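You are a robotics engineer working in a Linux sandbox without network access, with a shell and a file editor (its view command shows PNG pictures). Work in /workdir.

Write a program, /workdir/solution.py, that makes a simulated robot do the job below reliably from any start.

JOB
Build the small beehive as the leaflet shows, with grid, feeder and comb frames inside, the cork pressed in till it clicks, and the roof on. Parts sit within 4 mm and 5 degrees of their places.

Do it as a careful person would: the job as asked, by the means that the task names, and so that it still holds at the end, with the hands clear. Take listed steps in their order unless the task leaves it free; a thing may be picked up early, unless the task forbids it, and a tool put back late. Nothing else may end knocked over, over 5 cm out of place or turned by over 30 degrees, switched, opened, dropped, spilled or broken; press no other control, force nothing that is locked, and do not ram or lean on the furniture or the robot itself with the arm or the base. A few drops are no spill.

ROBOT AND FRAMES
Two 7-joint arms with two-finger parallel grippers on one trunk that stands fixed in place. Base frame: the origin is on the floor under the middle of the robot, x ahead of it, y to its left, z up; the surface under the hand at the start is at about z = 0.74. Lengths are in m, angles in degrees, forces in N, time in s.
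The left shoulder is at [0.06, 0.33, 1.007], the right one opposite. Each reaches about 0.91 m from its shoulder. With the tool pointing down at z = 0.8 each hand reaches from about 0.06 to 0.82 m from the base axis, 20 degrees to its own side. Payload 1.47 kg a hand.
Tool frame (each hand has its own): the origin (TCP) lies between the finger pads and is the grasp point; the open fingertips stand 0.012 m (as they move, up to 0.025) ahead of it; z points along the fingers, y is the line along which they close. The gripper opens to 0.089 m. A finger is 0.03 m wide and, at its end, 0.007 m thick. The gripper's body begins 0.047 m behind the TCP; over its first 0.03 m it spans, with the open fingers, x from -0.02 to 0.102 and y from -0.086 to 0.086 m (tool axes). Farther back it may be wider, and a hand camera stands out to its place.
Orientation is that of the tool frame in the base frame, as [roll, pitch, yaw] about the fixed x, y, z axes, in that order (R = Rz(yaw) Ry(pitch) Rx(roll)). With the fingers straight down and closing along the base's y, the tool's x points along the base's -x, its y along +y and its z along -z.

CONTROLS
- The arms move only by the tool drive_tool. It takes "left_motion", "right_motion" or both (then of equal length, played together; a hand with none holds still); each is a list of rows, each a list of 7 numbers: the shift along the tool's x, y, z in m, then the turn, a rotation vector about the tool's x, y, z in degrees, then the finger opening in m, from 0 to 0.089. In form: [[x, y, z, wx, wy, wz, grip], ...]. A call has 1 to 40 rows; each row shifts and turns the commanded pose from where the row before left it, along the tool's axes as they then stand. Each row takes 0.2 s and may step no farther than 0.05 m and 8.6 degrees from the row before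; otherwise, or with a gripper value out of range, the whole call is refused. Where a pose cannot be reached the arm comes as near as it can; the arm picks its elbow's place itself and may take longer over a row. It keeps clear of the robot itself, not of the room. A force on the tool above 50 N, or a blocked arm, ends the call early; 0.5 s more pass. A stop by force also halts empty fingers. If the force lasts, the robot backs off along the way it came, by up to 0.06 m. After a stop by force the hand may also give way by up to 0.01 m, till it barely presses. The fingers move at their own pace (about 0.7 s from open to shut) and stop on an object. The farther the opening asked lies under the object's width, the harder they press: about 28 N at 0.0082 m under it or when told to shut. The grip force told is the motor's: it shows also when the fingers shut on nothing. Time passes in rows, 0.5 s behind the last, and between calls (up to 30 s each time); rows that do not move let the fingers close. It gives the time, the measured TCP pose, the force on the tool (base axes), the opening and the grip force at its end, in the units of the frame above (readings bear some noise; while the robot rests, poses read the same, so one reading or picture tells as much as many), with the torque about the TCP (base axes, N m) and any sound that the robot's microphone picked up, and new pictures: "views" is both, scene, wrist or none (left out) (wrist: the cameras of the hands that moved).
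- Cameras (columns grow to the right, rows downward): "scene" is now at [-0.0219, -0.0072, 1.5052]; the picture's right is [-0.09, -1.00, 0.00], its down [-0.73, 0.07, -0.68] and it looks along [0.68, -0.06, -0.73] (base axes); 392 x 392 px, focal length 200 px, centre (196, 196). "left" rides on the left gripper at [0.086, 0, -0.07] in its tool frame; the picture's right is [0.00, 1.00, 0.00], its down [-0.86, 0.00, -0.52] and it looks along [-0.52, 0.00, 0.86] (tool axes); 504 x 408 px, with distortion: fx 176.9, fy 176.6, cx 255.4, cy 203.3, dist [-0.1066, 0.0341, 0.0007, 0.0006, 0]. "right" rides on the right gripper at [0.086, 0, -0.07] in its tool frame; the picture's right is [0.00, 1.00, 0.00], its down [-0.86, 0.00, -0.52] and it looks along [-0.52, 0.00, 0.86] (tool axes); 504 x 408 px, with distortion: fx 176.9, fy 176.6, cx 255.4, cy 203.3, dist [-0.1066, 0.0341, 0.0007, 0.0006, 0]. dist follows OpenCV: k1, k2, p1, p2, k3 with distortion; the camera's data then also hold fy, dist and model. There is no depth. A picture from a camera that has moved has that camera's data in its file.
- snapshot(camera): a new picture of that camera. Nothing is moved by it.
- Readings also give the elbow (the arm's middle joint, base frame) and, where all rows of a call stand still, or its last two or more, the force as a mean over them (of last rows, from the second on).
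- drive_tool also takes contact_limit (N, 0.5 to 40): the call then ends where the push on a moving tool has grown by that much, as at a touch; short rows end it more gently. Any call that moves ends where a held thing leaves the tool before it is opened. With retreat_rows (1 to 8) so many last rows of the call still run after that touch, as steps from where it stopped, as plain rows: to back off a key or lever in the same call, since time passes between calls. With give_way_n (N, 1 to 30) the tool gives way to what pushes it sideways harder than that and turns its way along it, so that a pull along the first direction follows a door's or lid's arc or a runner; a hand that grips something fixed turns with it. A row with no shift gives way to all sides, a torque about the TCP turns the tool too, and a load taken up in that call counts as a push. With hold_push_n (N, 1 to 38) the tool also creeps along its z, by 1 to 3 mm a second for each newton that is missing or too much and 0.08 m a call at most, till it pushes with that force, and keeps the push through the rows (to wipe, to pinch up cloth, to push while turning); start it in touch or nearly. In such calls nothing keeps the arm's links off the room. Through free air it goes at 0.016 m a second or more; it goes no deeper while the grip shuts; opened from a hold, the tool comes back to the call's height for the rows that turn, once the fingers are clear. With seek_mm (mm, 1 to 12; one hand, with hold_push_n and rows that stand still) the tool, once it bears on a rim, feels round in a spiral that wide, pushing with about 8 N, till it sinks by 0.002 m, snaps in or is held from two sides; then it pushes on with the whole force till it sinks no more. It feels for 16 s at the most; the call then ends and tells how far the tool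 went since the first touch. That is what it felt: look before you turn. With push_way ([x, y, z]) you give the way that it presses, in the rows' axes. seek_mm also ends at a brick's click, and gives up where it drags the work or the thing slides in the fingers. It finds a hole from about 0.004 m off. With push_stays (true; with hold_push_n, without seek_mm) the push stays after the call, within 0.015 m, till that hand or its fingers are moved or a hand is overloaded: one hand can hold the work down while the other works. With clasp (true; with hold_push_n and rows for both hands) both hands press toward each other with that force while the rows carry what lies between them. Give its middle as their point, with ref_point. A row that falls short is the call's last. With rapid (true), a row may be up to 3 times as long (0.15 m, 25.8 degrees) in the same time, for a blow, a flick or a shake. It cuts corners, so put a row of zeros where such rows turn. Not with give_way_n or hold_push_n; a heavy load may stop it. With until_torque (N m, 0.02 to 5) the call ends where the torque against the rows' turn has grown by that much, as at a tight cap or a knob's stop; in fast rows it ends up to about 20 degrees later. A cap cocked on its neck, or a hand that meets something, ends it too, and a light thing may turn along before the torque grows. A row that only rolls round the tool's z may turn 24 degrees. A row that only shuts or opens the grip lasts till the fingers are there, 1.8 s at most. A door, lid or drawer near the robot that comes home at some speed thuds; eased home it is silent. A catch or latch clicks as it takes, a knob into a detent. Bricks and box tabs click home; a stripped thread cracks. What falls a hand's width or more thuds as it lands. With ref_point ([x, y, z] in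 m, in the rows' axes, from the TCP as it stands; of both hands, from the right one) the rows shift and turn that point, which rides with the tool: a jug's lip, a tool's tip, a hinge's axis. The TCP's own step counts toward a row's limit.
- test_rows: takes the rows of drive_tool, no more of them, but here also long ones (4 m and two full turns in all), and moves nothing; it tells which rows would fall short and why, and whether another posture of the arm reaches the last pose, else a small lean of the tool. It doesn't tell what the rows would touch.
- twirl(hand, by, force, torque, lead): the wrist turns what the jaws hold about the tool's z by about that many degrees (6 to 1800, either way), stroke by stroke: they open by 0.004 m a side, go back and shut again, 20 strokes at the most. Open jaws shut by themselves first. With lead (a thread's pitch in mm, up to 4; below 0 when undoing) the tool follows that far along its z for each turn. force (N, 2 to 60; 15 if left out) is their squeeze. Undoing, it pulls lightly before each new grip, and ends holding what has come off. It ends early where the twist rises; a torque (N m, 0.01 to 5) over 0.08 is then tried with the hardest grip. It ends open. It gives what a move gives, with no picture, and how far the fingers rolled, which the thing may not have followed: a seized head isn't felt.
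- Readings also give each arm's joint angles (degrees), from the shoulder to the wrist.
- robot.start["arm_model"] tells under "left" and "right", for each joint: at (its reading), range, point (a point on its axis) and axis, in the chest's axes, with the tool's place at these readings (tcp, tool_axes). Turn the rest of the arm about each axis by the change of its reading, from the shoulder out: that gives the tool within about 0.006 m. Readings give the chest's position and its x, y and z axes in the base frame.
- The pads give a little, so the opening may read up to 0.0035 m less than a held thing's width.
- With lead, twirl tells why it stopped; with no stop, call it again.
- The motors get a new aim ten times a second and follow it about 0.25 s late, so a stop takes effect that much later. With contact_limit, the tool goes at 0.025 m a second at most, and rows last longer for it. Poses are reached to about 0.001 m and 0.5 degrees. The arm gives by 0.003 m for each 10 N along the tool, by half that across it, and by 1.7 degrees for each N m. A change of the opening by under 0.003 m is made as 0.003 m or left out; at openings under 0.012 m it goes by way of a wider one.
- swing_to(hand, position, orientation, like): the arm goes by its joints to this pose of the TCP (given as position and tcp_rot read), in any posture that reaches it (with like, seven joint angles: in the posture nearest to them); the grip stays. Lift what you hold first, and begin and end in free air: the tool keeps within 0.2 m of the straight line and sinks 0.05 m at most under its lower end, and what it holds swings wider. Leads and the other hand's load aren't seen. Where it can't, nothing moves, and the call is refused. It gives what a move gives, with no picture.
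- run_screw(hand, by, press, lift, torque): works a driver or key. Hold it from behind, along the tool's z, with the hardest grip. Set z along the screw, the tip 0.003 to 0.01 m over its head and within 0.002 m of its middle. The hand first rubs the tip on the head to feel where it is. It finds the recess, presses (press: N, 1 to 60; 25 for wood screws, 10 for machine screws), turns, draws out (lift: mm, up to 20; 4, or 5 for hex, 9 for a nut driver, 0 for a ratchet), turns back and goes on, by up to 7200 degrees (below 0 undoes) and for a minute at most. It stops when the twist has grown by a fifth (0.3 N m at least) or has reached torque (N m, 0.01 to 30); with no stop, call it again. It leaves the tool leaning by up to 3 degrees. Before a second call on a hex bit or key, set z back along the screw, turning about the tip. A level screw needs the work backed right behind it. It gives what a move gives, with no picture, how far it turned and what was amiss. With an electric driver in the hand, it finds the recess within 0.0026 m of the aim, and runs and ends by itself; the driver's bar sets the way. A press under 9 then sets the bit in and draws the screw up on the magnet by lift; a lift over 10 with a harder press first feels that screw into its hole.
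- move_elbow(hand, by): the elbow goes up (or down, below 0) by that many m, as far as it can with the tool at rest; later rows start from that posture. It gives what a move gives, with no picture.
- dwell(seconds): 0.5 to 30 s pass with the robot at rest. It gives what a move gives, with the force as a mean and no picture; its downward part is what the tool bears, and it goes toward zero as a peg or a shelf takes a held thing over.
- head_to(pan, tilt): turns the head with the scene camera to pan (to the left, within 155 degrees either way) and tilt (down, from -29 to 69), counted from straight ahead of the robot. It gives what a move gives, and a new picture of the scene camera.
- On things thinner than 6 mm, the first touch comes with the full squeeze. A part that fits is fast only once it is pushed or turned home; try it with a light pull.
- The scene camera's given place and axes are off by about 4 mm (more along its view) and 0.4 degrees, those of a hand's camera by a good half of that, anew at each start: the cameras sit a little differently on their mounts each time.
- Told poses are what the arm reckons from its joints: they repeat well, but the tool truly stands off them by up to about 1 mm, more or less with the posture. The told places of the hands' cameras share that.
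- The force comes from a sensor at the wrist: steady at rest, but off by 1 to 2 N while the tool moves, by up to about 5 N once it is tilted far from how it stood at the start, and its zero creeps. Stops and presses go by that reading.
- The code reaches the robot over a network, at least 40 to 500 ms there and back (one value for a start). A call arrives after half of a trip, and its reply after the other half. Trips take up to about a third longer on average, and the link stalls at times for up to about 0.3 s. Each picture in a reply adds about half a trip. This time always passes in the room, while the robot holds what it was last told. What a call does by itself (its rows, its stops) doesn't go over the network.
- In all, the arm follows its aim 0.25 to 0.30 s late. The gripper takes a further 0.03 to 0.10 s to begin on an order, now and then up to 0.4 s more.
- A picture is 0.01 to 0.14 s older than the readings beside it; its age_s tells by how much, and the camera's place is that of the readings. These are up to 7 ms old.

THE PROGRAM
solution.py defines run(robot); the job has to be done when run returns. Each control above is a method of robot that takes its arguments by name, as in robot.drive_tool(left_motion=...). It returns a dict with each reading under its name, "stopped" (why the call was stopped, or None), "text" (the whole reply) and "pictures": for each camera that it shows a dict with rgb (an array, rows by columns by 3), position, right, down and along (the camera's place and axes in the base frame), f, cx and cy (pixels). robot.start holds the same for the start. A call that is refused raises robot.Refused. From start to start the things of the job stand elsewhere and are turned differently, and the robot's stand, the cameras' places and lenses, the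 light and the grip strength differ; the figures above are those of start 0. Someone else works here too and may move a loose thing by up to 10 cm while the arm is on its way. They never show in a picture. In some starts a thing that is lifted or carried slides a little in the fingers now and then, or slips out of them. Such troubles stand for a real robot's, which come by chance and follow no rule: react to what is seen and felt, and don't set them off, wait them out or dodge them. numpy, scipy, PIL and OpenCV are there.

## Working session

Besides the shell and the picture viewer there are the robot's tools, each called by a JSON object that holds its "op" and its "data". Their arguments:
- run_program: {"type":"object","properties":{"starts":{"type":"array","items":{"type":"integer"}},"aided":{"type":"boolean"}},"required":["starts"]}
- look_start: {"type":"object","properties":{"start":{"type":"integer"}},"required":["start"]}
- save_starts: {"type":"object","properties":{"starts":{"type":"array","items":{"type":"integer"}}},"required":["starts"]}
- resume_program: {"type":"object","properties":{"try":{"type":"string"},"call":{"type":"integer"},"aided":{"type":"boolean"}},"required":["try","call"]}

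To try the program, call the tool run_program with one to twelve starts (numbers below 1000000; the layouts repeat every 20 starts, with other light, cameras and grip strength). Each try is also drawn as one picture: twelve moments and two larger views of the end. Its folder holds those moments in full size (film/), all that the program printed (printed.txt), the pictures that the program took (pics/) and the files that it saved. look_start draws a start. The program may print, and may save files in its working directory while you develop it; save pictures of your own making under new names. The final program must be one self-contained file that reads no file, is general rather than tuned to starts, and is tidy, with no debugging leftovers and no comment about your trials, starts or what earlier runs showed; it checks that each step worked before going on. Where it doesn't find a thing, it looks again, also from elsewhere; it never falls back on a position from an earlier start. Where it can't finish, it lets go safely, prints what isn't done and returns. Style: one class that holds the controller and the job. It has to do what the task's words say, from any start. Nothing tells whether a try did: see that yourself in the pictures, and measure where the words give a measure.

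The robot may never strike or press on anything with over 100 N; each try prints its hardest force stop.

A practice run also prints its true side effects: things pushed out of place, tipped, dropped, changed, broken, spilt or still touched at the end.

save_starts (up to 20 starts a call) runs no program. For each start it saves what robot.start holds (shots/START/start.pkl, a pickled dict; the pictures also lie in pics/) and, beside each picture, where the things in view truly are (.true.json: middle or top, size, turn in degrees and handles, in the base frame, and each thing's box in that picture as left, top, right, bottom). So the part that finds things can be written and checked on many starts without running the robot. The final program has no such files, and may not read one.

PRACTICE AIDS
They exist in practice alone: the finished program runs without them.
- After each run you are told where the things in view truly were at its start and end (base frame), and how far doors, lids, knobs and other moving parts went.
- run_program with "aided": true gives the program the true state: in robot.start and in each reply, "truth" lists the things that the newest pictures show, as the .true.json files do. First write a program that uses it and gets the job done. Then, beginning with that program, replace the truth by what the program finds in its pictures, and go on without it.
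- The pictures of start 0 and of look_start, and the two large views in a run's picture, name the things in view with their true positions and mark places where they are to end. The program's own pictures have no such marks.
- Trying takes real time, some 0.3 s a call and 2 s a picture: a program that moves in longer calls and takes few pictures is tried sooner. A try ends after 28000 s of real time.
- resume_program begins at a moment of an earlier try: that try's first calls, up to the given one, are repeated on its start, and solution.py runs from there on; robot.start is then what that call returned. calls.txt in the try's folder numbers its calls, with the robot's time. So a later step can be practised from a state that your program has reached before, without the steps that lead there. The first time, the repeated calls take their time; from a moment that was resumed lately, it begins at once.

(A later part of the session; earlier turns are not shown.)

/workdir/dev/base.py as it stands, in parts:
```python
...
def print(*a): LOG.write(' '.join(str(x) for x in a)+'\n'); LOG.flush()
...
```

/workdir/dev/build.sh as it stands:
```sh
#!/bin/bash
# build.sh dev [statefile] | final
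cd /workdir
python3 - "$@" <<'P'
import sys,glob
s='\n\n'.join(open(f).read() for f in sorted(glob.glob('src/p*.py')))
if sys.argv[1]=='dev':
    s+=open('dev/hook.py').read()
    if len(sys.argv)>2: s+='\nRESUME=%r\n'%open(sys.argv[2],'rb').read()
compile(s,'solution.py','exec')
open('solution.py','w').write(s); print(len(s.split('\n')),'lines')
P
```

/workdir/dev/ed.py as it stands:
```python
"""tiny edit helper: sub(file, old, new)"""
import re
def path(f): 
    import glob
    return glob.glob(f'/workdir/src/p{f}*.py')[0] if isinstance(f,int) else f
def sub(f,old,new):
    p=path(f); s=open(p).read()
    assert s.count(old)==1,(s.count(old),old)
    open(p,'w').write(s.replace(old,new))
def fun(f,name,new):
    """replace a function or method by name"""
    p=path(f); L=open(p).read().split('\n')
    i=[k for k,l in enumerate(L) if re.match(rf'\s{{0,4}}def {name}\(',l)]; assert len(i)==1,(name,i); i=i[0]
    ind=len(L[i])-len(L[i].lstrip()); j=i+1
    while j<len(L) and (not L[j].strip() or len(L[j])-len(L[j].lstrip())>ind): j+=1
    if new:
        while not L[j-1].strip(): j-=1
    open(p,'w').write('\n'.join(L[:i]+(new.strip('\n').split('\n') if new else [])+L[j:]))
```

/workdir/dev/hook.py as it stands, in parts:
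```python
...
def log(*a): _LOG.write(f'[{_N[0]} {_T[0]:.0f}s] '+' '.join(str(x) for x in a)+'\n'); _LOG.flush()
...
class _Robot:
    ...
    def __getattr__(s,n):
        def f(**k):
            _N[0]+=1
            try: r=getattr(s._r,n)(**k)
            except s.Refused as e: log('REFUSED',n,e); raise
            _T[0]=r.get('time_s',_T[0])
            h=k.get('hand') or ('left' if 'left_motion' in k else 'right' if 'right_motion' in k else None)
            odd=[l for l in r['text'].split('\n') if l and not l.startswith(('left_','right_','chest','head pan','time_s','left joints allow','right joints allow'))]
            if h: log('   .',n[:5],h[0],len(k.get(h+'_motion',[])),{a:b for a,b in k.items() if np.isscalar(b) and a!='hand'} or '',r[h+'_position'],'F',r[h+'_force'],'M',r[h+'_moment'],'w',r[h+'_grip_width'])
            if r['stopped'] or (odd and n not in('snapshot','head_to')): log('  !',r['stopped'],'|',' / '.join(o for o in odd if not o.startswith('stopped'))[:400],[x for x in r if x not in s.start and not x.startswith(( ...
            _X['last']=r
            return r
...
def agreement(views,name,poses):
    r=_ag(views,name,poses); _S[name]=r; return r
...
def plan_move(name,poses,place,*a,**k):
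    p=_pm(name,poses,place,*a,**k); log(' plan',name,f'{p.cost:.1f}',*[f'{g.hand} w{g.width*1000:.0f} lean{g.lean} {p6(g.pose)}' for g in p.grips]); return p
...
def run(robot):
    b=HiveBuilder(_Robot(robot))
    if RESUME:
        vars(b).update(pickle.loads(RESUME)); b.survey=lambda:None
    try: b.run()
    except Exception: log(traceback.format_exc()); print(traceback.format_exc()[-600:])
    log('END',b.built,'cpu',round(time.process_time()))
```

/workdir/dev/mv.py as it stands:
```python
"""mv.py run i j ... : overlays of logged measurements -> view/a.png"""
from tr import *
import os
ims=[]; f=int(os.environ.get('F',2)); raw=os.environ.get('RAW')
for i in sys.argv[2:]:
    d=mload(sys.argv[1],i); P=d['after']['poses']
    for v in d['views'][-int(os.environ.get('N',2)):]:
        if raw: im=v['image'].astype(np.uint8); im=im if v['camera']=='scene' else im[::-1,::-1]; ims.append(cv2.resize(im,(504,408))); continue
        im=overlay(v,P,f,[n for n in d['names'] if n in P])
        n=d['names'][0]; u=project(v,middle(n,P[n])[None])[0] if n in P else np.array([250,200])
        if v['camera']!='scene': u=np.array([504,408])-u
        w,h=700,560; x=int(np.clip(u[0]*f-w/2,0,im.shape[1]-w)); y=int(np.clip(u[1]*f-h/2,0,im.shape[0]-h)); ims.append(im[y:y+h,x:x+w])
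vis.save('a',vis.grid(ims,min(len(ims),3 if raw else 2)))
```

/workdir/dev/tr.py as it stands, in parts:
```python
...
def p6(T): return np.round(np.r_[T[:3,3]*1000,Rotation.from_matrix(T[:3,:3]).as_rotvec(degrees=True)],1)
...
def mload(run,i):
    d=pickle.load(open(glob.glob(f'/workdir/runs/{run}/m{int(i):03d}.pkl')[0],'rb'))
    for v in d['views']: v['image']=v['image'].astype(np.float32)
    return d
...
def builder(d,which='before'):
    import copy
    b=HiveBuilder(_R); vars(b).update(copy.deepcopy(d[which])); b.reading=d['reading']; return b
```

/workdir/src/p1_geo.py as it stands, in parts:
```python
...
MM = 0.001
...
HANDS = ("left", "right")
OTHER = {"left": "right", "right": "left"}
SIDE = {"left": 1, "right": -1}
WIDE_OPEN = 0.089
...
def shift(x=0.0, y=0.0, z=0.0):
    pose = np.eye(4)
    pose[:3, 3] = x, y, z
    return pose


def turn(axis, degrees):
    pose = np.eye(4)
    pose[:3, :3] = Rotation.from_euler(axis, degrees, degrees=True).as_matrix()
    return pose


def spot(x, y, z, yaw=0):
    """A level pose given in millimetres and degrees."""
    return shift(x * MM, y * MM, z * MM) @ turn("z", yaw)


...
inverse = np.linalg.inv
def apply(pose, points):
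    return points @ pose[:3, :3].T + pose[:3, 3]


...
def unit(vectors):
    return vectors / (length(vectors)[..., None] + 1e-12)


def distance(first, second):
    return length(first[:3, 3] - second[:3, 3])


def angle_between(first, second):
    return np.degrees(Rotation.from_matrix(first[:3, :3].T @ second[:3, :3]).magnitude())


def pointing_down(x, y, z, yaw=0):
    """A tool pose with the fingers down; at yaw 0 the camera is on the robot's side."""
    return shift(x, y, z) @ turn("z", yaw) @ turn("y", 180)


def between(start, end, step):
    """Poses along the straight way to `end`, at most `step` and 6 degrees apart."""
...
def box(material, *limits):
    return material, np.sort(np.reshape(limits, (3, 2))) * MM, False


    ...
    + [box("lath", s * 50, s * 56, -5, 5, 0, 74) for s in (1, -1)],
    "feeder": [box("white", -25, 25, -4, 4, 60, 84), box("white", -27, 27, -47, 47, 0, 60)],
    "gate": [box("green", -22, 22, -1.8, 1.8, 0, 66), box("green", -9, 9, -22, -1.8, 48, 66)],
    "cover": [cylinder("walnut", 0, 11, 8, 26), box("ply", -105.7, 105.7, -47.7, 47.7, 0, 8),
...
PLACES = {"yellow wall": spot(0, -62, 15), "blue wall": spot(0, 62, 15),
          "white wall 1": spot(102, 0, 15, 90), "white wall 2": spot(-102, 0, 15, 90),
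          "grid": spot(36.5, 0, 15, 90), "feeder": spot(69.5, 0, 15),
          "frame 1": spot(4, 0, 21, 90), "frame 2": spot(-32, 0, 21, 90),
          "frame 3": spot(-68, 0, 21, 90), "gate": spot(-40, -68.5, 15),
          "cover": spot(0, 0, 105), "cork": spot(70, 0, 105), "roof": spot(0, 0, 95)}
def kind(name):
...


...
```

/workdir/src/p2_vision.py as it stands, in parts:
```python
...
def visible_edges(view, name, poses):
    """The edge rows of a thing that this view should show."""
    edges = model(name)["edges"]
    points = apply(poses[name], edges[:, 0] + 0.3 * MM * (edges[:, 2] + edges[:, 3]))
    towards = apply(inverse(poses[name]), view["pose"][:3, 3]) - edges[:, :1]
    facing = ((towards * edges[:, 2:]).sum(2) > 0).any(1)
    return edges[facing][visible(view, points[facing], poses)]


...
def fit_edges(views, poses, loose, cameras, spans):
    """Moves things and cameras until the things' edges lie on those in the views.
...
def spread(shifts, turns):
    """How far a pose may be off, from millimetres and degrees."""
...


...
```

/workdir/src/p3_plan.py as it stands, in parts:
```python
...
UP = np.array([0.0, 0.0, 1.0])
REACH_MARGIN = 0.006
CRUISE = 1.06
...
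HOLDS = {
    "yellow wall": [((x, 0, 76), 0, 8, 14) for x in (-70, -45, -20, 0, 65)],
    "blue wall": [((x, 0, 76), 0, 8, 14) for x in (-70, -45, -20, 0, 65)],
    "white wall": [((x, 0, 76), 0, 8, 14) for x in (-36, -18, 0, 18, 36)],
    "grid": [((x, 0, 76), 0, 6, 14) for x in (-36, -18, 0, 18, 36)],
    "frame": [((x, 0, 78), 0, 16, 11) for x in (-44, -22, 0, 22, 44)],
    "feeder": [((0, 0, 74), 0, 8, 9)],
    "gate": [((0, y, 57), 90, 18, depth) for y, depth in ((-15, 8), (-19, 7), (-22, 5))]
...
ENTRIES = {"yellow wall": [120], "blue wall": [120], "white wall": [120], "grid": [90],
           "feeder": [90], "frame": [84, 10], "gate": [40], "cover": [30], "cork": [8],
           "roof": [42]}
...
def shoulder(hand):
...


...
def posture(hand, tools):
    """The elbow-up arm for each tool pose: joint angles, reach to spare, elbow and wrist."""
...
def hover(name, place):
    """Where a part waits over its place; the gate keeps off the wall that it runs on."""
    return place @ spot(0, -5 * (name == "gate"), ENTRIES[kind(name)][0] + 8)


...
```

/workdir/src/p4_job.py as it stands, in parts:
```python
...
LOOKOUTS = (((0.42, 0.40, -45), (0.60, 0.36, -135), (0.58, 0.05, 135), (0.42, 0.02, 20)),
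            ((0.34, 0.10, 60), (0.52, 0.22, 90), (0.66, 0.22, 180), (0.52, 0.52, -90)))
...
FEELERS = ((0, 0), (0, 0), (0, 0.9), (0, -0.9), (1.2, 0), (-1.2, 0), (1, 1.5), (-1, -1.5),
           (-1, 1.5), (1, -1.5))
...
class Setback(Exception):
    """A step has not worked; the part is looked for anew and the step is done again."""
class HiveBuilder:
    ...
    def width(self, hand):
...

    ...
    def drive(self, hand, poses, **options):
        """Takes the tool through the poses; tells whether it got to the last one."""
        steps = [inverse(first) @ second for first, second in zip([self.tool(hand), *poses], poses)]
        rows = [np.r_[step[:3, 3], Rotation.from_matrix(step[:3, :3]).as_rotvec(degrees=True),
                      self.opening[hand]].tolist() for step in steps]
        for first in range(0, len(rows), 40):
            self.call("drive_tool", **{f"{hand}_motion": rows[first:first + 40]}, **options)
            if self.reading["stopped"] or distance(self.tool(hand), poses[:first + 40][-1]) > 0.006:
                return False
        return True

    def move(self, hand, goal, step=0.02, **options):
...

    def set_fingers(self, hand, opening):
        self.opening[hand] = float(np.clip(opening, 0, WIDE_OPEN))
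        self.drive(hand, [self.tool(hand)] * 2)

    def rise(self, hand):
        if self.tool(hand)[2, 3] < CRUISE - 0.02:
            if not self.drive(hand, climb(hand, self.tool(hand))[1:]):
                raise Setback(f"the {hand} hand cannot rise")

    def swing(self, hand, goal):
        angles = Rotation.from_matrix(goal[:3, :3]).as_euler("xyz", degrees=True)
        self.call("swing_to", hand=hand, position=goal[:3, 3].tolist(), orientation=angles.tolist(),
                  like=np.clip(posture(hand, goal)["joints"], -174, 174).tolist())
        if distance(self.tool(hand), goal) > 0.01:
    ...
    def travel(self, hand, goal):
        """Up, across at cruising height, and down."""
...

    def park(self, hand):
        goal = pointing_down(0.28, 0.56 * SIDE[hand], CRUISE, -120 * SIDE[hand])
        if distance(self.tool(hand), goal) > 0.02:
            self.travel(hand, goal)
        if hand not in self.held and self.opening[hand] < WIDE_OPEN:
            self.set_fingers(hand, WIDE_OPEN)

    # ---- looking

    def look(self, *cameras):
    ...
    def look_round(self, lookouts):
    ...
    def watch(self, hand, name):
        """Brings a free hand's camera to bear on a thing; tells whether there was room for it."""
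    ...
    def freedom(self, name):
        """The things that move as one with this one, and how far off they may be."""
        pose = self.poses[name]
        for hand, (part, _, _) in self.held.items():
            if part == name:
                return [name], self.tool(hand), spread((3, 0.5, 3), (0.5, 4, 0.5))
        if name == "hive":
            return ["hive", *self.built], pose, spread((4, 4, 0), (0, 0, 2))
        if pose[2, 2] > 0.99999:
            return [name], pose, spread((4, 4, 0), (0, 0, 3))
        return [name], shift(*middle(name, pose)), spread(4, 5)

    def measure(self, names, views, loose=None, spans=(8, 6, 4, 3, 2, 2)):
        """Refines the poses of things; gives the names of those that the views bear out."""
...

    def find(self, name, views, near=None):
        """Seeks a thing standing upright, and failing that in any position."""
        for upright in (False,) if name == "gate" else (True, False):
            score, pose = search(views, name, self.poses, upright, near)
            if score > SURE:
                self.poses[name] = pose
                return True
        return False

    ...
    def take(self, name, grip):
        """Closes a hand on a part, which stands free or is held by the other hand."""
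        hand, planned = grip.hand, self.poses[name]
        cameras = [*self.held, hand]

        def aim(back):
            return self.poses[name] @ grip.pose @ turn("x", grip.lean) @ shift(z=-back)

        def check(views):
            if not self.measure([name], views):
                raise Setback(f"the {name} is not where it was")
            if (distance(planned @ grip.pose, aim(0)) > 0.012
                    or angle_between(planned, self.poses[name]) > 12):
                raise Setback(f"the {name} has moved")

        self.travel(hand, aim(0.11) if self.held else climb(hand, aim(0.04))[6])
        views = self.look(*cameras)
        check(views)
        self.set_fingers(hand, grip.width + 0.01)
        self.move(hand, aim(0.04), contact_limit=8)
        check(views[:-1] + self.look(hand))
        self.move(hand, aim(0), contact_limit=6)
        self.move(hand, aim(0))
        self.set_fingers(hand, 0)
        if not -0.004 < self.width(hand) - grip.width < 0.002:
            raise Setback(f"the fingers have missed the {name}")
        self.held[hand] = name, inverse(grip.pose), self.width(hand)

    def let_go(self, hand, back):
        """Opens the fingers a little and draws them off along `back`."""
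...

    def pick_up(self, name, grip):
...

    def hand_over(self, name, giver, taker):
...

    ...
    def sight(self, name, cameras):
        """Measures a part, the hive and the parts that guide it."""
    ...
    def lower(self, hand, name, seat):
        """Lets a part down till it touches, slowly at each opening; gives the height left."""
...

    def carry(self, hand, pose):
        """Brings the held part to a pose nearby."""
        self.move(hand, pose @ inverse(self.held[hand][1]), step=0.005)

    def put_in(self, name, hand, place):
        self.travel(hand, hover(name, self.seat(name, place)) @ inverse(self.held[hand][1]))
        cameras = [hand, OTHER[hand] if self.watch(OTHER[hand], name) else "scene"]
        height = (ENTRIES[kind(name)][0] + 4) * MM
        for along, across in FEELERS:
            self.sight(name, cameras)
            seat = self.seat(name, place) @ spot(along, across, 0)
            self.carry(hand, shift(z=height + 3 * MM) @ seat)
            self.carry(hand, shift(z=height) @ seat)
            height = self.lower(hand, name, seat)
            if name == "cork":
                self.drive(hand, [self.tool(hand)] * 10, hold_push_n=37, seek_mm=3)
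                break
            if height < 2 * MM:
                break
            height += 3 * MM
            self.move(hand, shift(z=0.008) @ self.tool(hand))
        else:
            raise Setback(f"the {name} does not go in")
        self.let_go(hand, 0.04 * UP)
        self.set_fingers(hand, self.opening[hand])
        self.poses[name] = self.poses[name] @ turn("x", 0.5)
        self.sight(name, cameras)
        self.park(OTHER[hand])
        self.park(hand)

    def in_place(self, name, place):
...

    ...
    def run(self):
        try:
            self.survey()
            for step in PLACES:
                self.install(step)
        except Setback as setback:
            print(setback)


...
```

View /workdir/view/a.png

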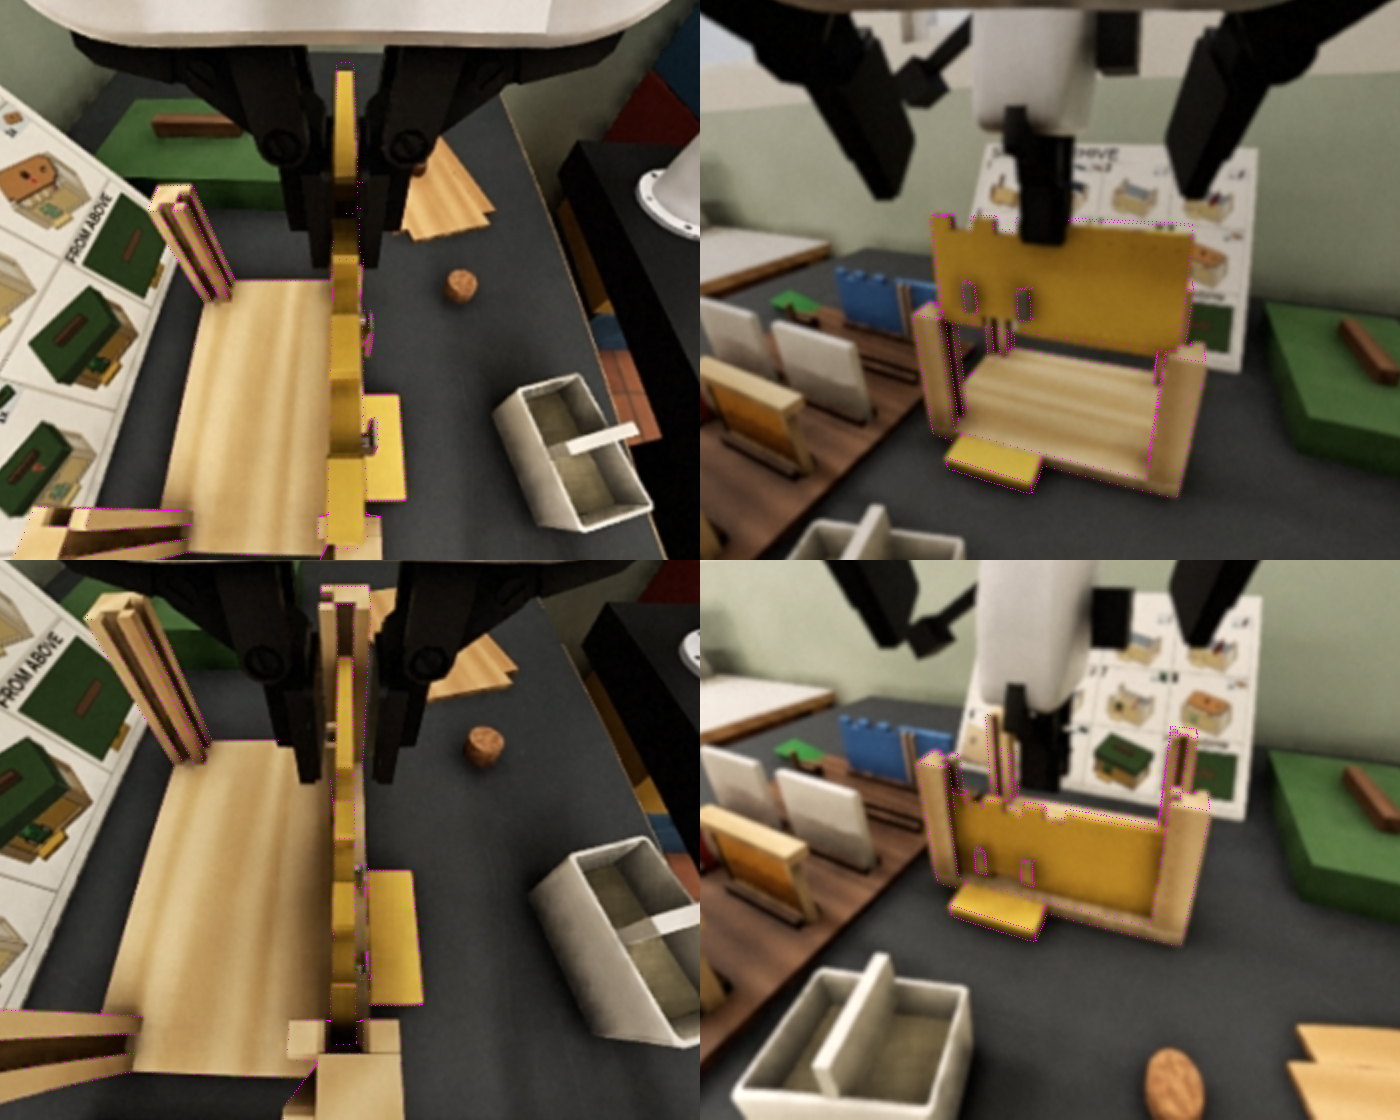

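```bash
cd /workdir/dev && export OMP_NUM_THREADS=1 OPENBLAS_NUM_THREADS=1 && python3 - <<'E'
from ed import *
sub(1,'''    "feeder": [box("white", -25, 25, -4, 4, 60, 84), box("white", -27, 27, -47, 47, 0, 60)],
''','''    "feeder": [box("white", -25, 25, -4, 4, 46, 84), box("white", -27, 27, -47, 47, 0, 3)]
    + [box("white", *limits, 3, 60) for s in (1, -1)
       for limits in ((24 * s, 27 * s, -47, 47), (-24, 24, 44 * s, 47 * s))],
''')
sub(2,'''    towards = apply(inverse(poses[name]), view["pose"][:3, 3]) - edges[:, :1]
    facing = ((towards * edges[:, 2:]).sum(2) > 0).any(1)''','''    towards = unit(apply(inverse(poses[name]), view["pose"][:3, 3]) - edges[:, :1])
    facing = ((towards * edges[:, 2:]).sum(2) > 0.12).any(1)''')
s=open(path(3)).read()
s=s.replace('(x, 0, 76), 0, 8, 14)','(x, 0, 72), 0, 8, 18)').replace('(x, 0, 76), 0, 6, 14)','(x, 0, 72), 0, 6, 18)').replace('(x, 0, 78), 0, 16, 11)','(x, 0, 78), 0, 16, 24)').replace('[((0, 0, 74), 0, 8, 9)]','[((0, 0, 70), 0, 8, depth) for depth in (18, 6)]')
open(path(3),'w').write(s)
fun(3,'climb','''
def within_reach(hand, tools):
    """The tool poses, drawn in toward the shoulder where the arm is too short for them."""
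    tools = tools.copy()
    for _ in range(4):
        arm = posture(hand, tools)
        outward = unit((arm["wrist"] - shoulder(hand)) * [1, 1, 0])
        tools[..., :3, 3] -= outward * np.maximum(REACH_MARGIN - arm["spare"], 0)[..., None]
    return tools


def climb(hand, tools, count=10):
    """The way from each tool pose up to cruising height."""
    rise = np.maximum(CRUISE - tools[..., 2, 3], 0)
    poses = np.repeat(tools[None], count + 1, axis=0)
    poses[..., 2, 3] += np.multiply.outer(np.linspace(0, 1, count + 1) ** 1.3, rise)
    poses[1:] = within_reach(hand, poses[1:])
    return poses
''')
sub(3,'spot(0, -5 * (name == "gate")','spot(0, -10 * (name == "gate")')
fun(4,'park','''
    def park(self, hand):
        """Takes a hand out to its own side, without turning its wrist."""
        roll = np.clip(self.reading[f"{hand}_joint angles"][6], -140, 140)
        goal = pointing_down(0.3, 0.52 * SIDE[hand], CRUISE, (38 + roll) * SIDE[hand])
        if distance(self.tool(hand), goal) > 0.02:
            self.travel(hand, goal)
''')
fun(4,'rise','''
    def rise(self, hand):
        """Up to cruising height, where an empty hand opens to clear its camera's view."""
        if self.tool(hand)[2, 3] < CRUISE - 0.02:
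            if not self.drive(hand, climb(hand, self.tool(hand))[1:]):
                raise Setback(f"the {hand} hand cannot rise")
        if hand not in self.held and self.opening[hand] < WIDE_OPEN:
            self.set_fingers(hand, WIDE_OPEN)
''')
sub(4,"self.drive(hand, [self.tool(hand)] * 2)","self.drive(hand, [self.tool(hand)])")
sub(4,'''                      self.opening[hand]].tolist() for step in steps]''','''                      self.opening[hand]].round(6).tolist() for step in steps]''')
sub(4,'spread((3, 0.5, 3), (0.5, 4, 0.5))','spread((4, 1.5, 4), (0.4, 5, 0.7))')
sub(4,'''    def find(self,''','''    def follow_slide(self, hand, views):
        """Finds roughly how far a held part has slid or turned between the fingers."""
        name, tool = self.held[hand][0], self.tool(hand)
        fits = [fit_edges(views, {**self.poses, name: shift(z=-slide * MM) @ tool @ turn("y", angle)
                                  @ self.held[hand][1]}, [self.freedom(name)], {}, (6, 4, 2))[0]
                for slide in (0, 6, 12, 18) for angle in (0, -7, 7)]
        best = max(fits, key=lambda poses: agreement(views, name, poses) or 0)
        self.poses[name] = best[name]

    def find(self,''')
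sub(4,'''        views = self.look(*cameras)
        check(views)
''','''        views = self.look(*cameras)
        for holder in self.held:
            self.follow_slide(holder, views)
        check(views)
''')
sub(4,'''            if (distance(planned @ grip.pose, aim(0)) > 0.012
                    or angle_between(planned, self.poses[name]) > 12):''','''            if not self.held and (distance(planned @ grip.pose, aim(0)) > 0.012
                                  or angle_between(planned, self.poses[name]) > 12):''')
sub(4,'''        self.move(hand, aim(0))
''','')
sub(4,'''climb(hand, aim(0.04))[6])''','''within_reach(hand, shift(z=0.07) @ aim(0.05)))''')
sub(4,'''        self.move(hand, aim(0.04), contact_limit=8)
        check(views[:-1] + self.look(hand))''','''        self.move(hand, within_reach(hand, aim(0.05)), step=0.01)
        check(self.look(*cameras))''')
sub(4,'''        views = self.look(*cameras)
        if len(''','''        views = self.look(*cameras)
        for hand in self.held:
            self.follow_slide(hand, views)
        if len(''')
fun(4,'carry','''
    def carry(self, hand, pose):
        """Brings the held part to a pose nearby, unless it touches something first."""
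        self.drive(hand, between(self.tool(hand), pose @ inverse(self.held[hand][1]), 0.005),
                   contact_limit=5)
''')
fun(4,'put_in','''
    def put_in(self, name, hand, place):
        waiting = shift(z=0.02) @ hover(name, self.seat(name, place))
        self.travel(hand, within_reach(hand, waiting @ inverse(self.held[hand][1])))
        cameras = [hand, OTHER[hand] if self.watch(OTHER[hand], name) else "scene"]
        height = (ENTRIES[kind(name)][0] + 4) * MM
        for along, across in FEELERS:
            self.sight(name, cameras)
            seat = self.seat(name, place) @ spot(along, across, 0)
            self.carry(hand, shift(z=height + 3 * MM) @ seat)
            self.carry(hand, shift(z=height) @ seat)
            height = self.lower(hand, name, seat)
            if name == "cork":
                self.drive(hand, [self.tool(hand)] * 10, hold_push_n=37, seek_mm=3)
                break
            if height < 2 * MM:
                break
            height += 3 * MM
            self.move(hand, shift(z=0.008) @ self.tool(hand))
        else:
            raise Setback(f"the {name} does not go in")
        self.let_go(hand, 0.05 * UP)
        self.measure([name, "hive"], self.look(*cameras), [
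            ([name], self.poses[name], spread((2, 1, 3), (0.3, 2, 0.5))), self.freedom("hive")])
        self.park(OTHER[hand])
''')
fun(4,'install','''
    def recover(self, name):
        """Clears the hands after a setback and looks for the part anew."""
        for hand in HANDS:
            if hand not in self.held and not self.opening[hand]:
                self.set_fingers(hand, self.width(hand) + 0.008)
        for hand in sorted(HANDS, key=lambda side: side in self.held):
            self.park(hand)
        if not self.held:
            for lookouts in LOOKOUTS:
                if self.find(name, self.look_round(lookouts)):
                    return
            raise Setback(f"the {name} is not to be seen")

    def install(self, step):
        for _ in range(3):
            if not self.held:
                plans = {name: plan_move(name, self.poses, PLACES[step]) for name in self.poses
                         if kind(name) == kind(step) and name not in self.built}
                name = min(plans, key=lambda part: plans[part].cost)
                _, grips, place = plans[name]
                if not grips:
                    raise Setback(f"there is no way to move the {name}")
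            try:
                if not self.held:
                    self.park(OTHER[grips[0].hand])
                    self.pick_up(name, grips[0])
                if grips[-1].hand not in self.held:
                    self.hand_over(name, *grips)
                self.put_in(name, grips[-1].hand, place)
                self.in_place(name, place)
                self.built.append(name)
                return
            except Setback as setback:
                print(setback)
                self.recover(name)
        raise Setback(f"the {step} could not be built in")
''')
sub(4,'for step in PLACES:','for step in list(PLACES)[len(self.built):]:')
sub('hook.py',"""log('  !',r['stopped'],'|',' / '.join(o for o in odd if not o.startswith('stopped'))[:400],[x for x in r if x not in s.start and not x.startswith(('left','right'))])""","""log('   . !' if len(odd)==1 and 'as much as was asked' in odd[0] else '  !',' / '.join(odd).replace('; the commanded pose now lies on the row\\'s line, as far along as the tool got','')[:500],[x for x in r if x not in s.start and not x.startswith(('left','right','stopped'))])""")
E
cat > t6.py <<'E'
from tr import *
for i in (4,9,14,18,22):
    d=mload('008_start6',i); b=builder(d); n=d['names'][0]; P0=b.poses[n]; t=time.time()
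    b.follow_slide(list(b.held)[0],d['views']); b.measure(d['names'],d['views']); print(n,p6(inverse(P0)@b.poses[n]),round(agreement(d['views'],n,b.poses),2),round(time.time()-t,1))
for i in (6,11,15,19,24):
    d=mload('008_start6',i); b=builder(d); n=d['names'][0]; b.poses[n]=b.poses[n]@turn('x',-.5)
    b.measure(d['names'],d['views'],[([n], b.poses[n], spread((2, 1, 3), (0.3, 2, 0.5))), b.freedom("hive")]); print(n,p6(inverse(b.poses['hive'])@b.poses[n]))
E
python3 t6.py; ./build.sh dev runs/008_start6/state187.pkl
```

```text
yellow wall [  0.9   1.4 -14.9  -0.7  -0.1   0. ] 0.84 0.6
blue wall [  0.1   2.7 -11.8   0.1  -0.6  -0.2] 0.66 0.5
white wall 1 [ 1.   1.   0.8  0.5 -0.2 -0.3] 0.9 0.4
white wall 2 [ 2.3  1.7 -0.8  0.   0.1 -0.3] 0.8 0.4
grid [ 1.3  1.6 -0.1 -0.1  0.  -0.1] 0.86 0.4
yellow wall [ -1.4 -62.   14.8  -0.2   0.2  -0.1]
blue wall [-0.5 62.1 15.  -0.   0.   0.3]
white wall 1 [101.5   1.1  18.9   0.   -0.3 -89.9]
white wall 2 [-101.2    0.    14.8    0.2   -0.5   89.9]
grid [35.2 -0.1 15.  -0.3  0.  89.5]
1308 lines
```

{"op": "resume_program", "data": {"try": "008_start6", "call": 187, "aided": true}}

```text
start 6: the program ran to its end; ended at 378 s after 0 calls; force stops 0; side effects: none; picture: runs/009_start6/film.png
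truly, at the start (base frame, m): hive floor middle [0.539, -0.063, 0.807], turned -88.0 degrees; yellow hive wall middle [0.523, 0.192, 0.8], turned -91.0 degrees; blue hive wall middle [0.586, 0.191, 0.8], turned -91.0 degrees; white hive wall middle [0.455, 0.306, 0.8], turned -91.0 degrees; white hive wall middle [0.454, 0.158, 0.8], turned -91.0 degrees; red queen grid middle [0.389, 0.307, 0.799], turned -91.0 degrees; comb frame middle [0.388, 0.159, 0.796], turned -91.0 degrees; comb frame middle [0.323, 0.308, 0.796], turned -91.0 degrees; comb frame middle [0.322, 0.16, 0.796], turned -91.0 degrees; green entrance gate middle [0.608, 0.437, 0.745], turned -167.0 degrees; bee feeder middle [0.333, -0.021, 0.782], turned 15.0 degrees; inner cover middle [0.414, -0.36, 0.753], turned -71.0 degrees; hive roof middle [0.687, -0.375, 0.775], turned 178.0 degrees; cork middle [0.385, -0.178, 0.752], turned -20.0 degrees; panel board middle [0.454, 0.232, 0.771], turned -91.0 degrees; leaflet middle [0.778, -0.041, 0.873], turned -90.0 degrees
truly, at the end (base frame, m): hive floor middle [0.539, -0.063, 0.807], turned -88.0 degrees; yellow hive wall middle [0.491, -0.066, 0.8], turned -88.0 degrees; blue hive wall middle [0.614, -0.062, 0.8], turned -87.0 degrees; white hive wall middle [0.55, 0.039, 0.8], turned 2.0 degrees; white hive wall middle [0.559, -0.164, 0.8], turned -178.0 degrees; red queen grid middle [0.556, -0.098, 0.799], turned 2.0 degrees; comb frame middle [0.388, 0.159, 0.796], turned -91.0 degrees; comb frame middle [0.323, 0.308, 0.796], turned -91.0 degrees; comb frame middle [0.322, 0.16, 0.796], turned -91.0 degrees; green entrance gate middle [0.608, 0.437, 0.745], turned -167.0 degrees; bee feeder middle [0.333, -0.021, 0.782], turned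 15.0 degrees; inner cover middle [0.414, -0.36, 0.753], turned -71.0 degrees; hive roof middle [0.687, -0.375, 0.775], turned 178.0 degrees; cork middle [0.385, -0.178, 0.752], turned -20.0 degrees
last):
  File "solution.py", line 1303, in run
    try: b.run()
         ~~~~~^^
  File "solution.py", line 1229, in run
    self.install(step)
    ~~~~~~~~~~~~^^^^^^
  File "solution.py", line 1249, in g
    c=before(self,*a,**k) if before else None
      ~~~~~~^^^^^^^^^^^^^
  File "solution.py", line 1290, in _step
    log('STEP',step,'cpu',round(time.process_time())); pickle.dump(_state(s),open(f'state{_N[0]}.pkl','wb'))
                                                       ~~~~~~~~~~~^^^^^^^^^^^^^^^^^^^^^^^^^^^^^^^^^^^^^^^^^^
AttributeError: Can't get local object 'run.<locals>.<lambda>'
```

```bash
cd /workdir/dev && export OMP_NUM_THREADS=1 OPENBLAS_NUM_THREADS=1 && python3 - <<'E'
from ed import *
sub('hook.py','b.survey=lambda:None','HiveBuilder.survey=lambda s:None')
sub(4,'(0.3, 2, 0.5))), self.freedom("hive")])','(0.3, 2, 0.5))), self.freedom("hive")],\n            (3, 3, 2, 2))')
E
python3 mv.py 008_start6 15 10; ./build.sh dev runs/008_start6/state187.pkl
```

```text
1309 lines
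```

View /workdir/view/a.png

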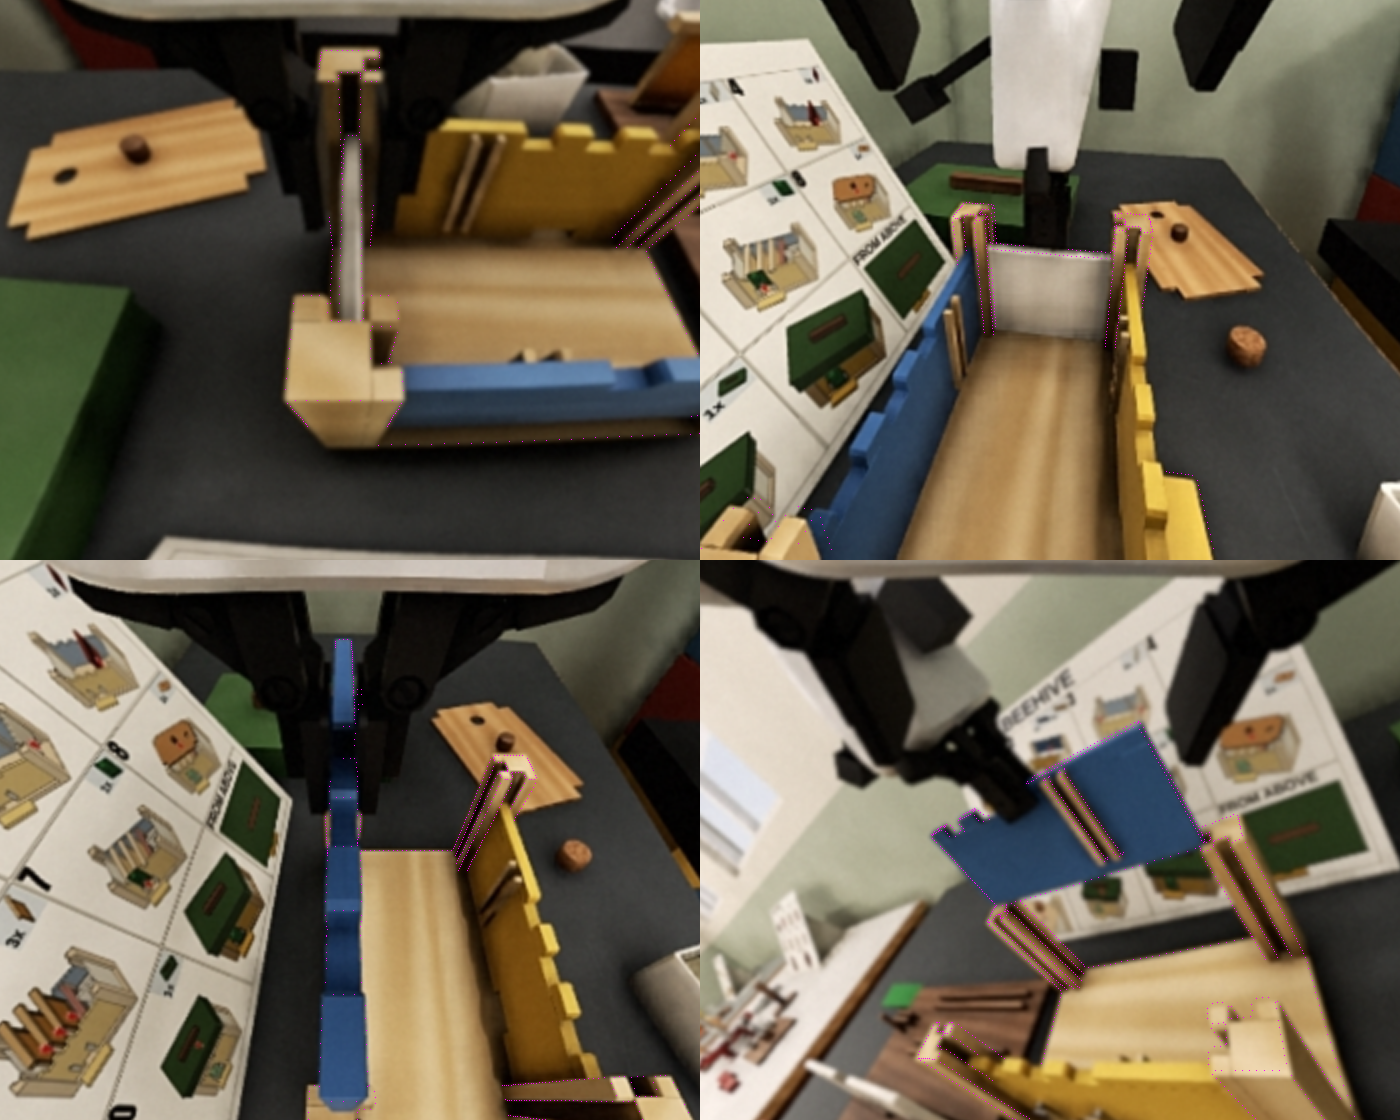

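{"op": "resume_program", "data": {"try": "008_start6", "call": 187, "aided": true}}

```text
start 6: the program ran to its end; ended at 777 s after 214 calls; force stops 0; side effects: none; picture: runs/010_start6/film.png
truly, at the start (base frame, m): hive floor middle [0.539, -0.063, 0.807], turned -88.0 degrees; yellow hive wall middle [0.523, 0.192, 0.8], turned -91.0 degrees; blue hive wall middle [0.586, 0.191, 0.8], turned -91.0 degrees; white hive wall middle [0.455, 0.306, 0.8], turned -91.0 degrees; white hive wall middle [0.454, 0.158, 0.8], turned -91.0 degrees; red queen grid middle [0.389, 0.307, 0.799], turned -91.0 degrees; comb frame middle [0.388, 0.159, 0.796], turned -91.0 degrees; comb frame middle [0.323, 0.308, 0.796], turned -91.0 degrees; comb frame middle [0.322, 0.16, 0.796], turned -91.0 degrees; green entrance gate middle [0.608, 0.437, 0.745], turned -167.0 degrees; bee feeder middle [0.333, -0.021, 0.782], turned 15.0 degrees; inner cover middle [0.414, -0.36, 0.753], turned -71.0 degrees; hive roof middle [0.687, -0.375, 0.775], turned 178.0 degrees; cork middle [0.385, -0.178, 0.752], turned -20.0 degrees; panel board middle [0.454, 0.232, 0.771], turned -91.0 degrees; leaflet middle [0.778, -0.041, 0.873], turned -90.0 degrees
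truly, at the end (base frame, m): hive floor middle [0.539, -0.064, 0.807], turned -87.0 degrees; yellow hive wall middle [0.491, -0.066, 0.8], turned -87.0 degrees; blue hive wall middle [0.614, -0.062, 0.8], turned -87.0 degrees; white hive wall middle [0.55, 0.039, 0.8], turned 3.0 degrees; white hive wall middle [0.559, -0.164, 0.8], turned -177.0 degrees; red queen grid middle [0.556, -0.097, 0.799], turned 2.0 degrees; comb frame middle [0.556, -0.068, 0.804], turned -178.0 degrees; comb frame middle [0.549, 0.003, 0.804], turned -178.0 degrees; comb frame middle [0.553, -0.032, 0.804], turned 2.0 degrees; green entrance gate middle [0.497, 0.07, 0.765], turned 103.0 degrees; bee feeder middle [0.556, -0.13, 0.797], turned -87.0 degrees; inner cover middle [0.414, -0.36, 0.753], turned -71.0 degrees; hive roof middle [0.687, -0.375, 0.775], turned 178.0 degrees; cork middle [0.385, -0.178, 0.752], turned -20.0 degrees
the feeder is not where it was
swing_to was refused: it found no way there; nothing moved
the gate has left the fingers
there is no way to move the gate
```

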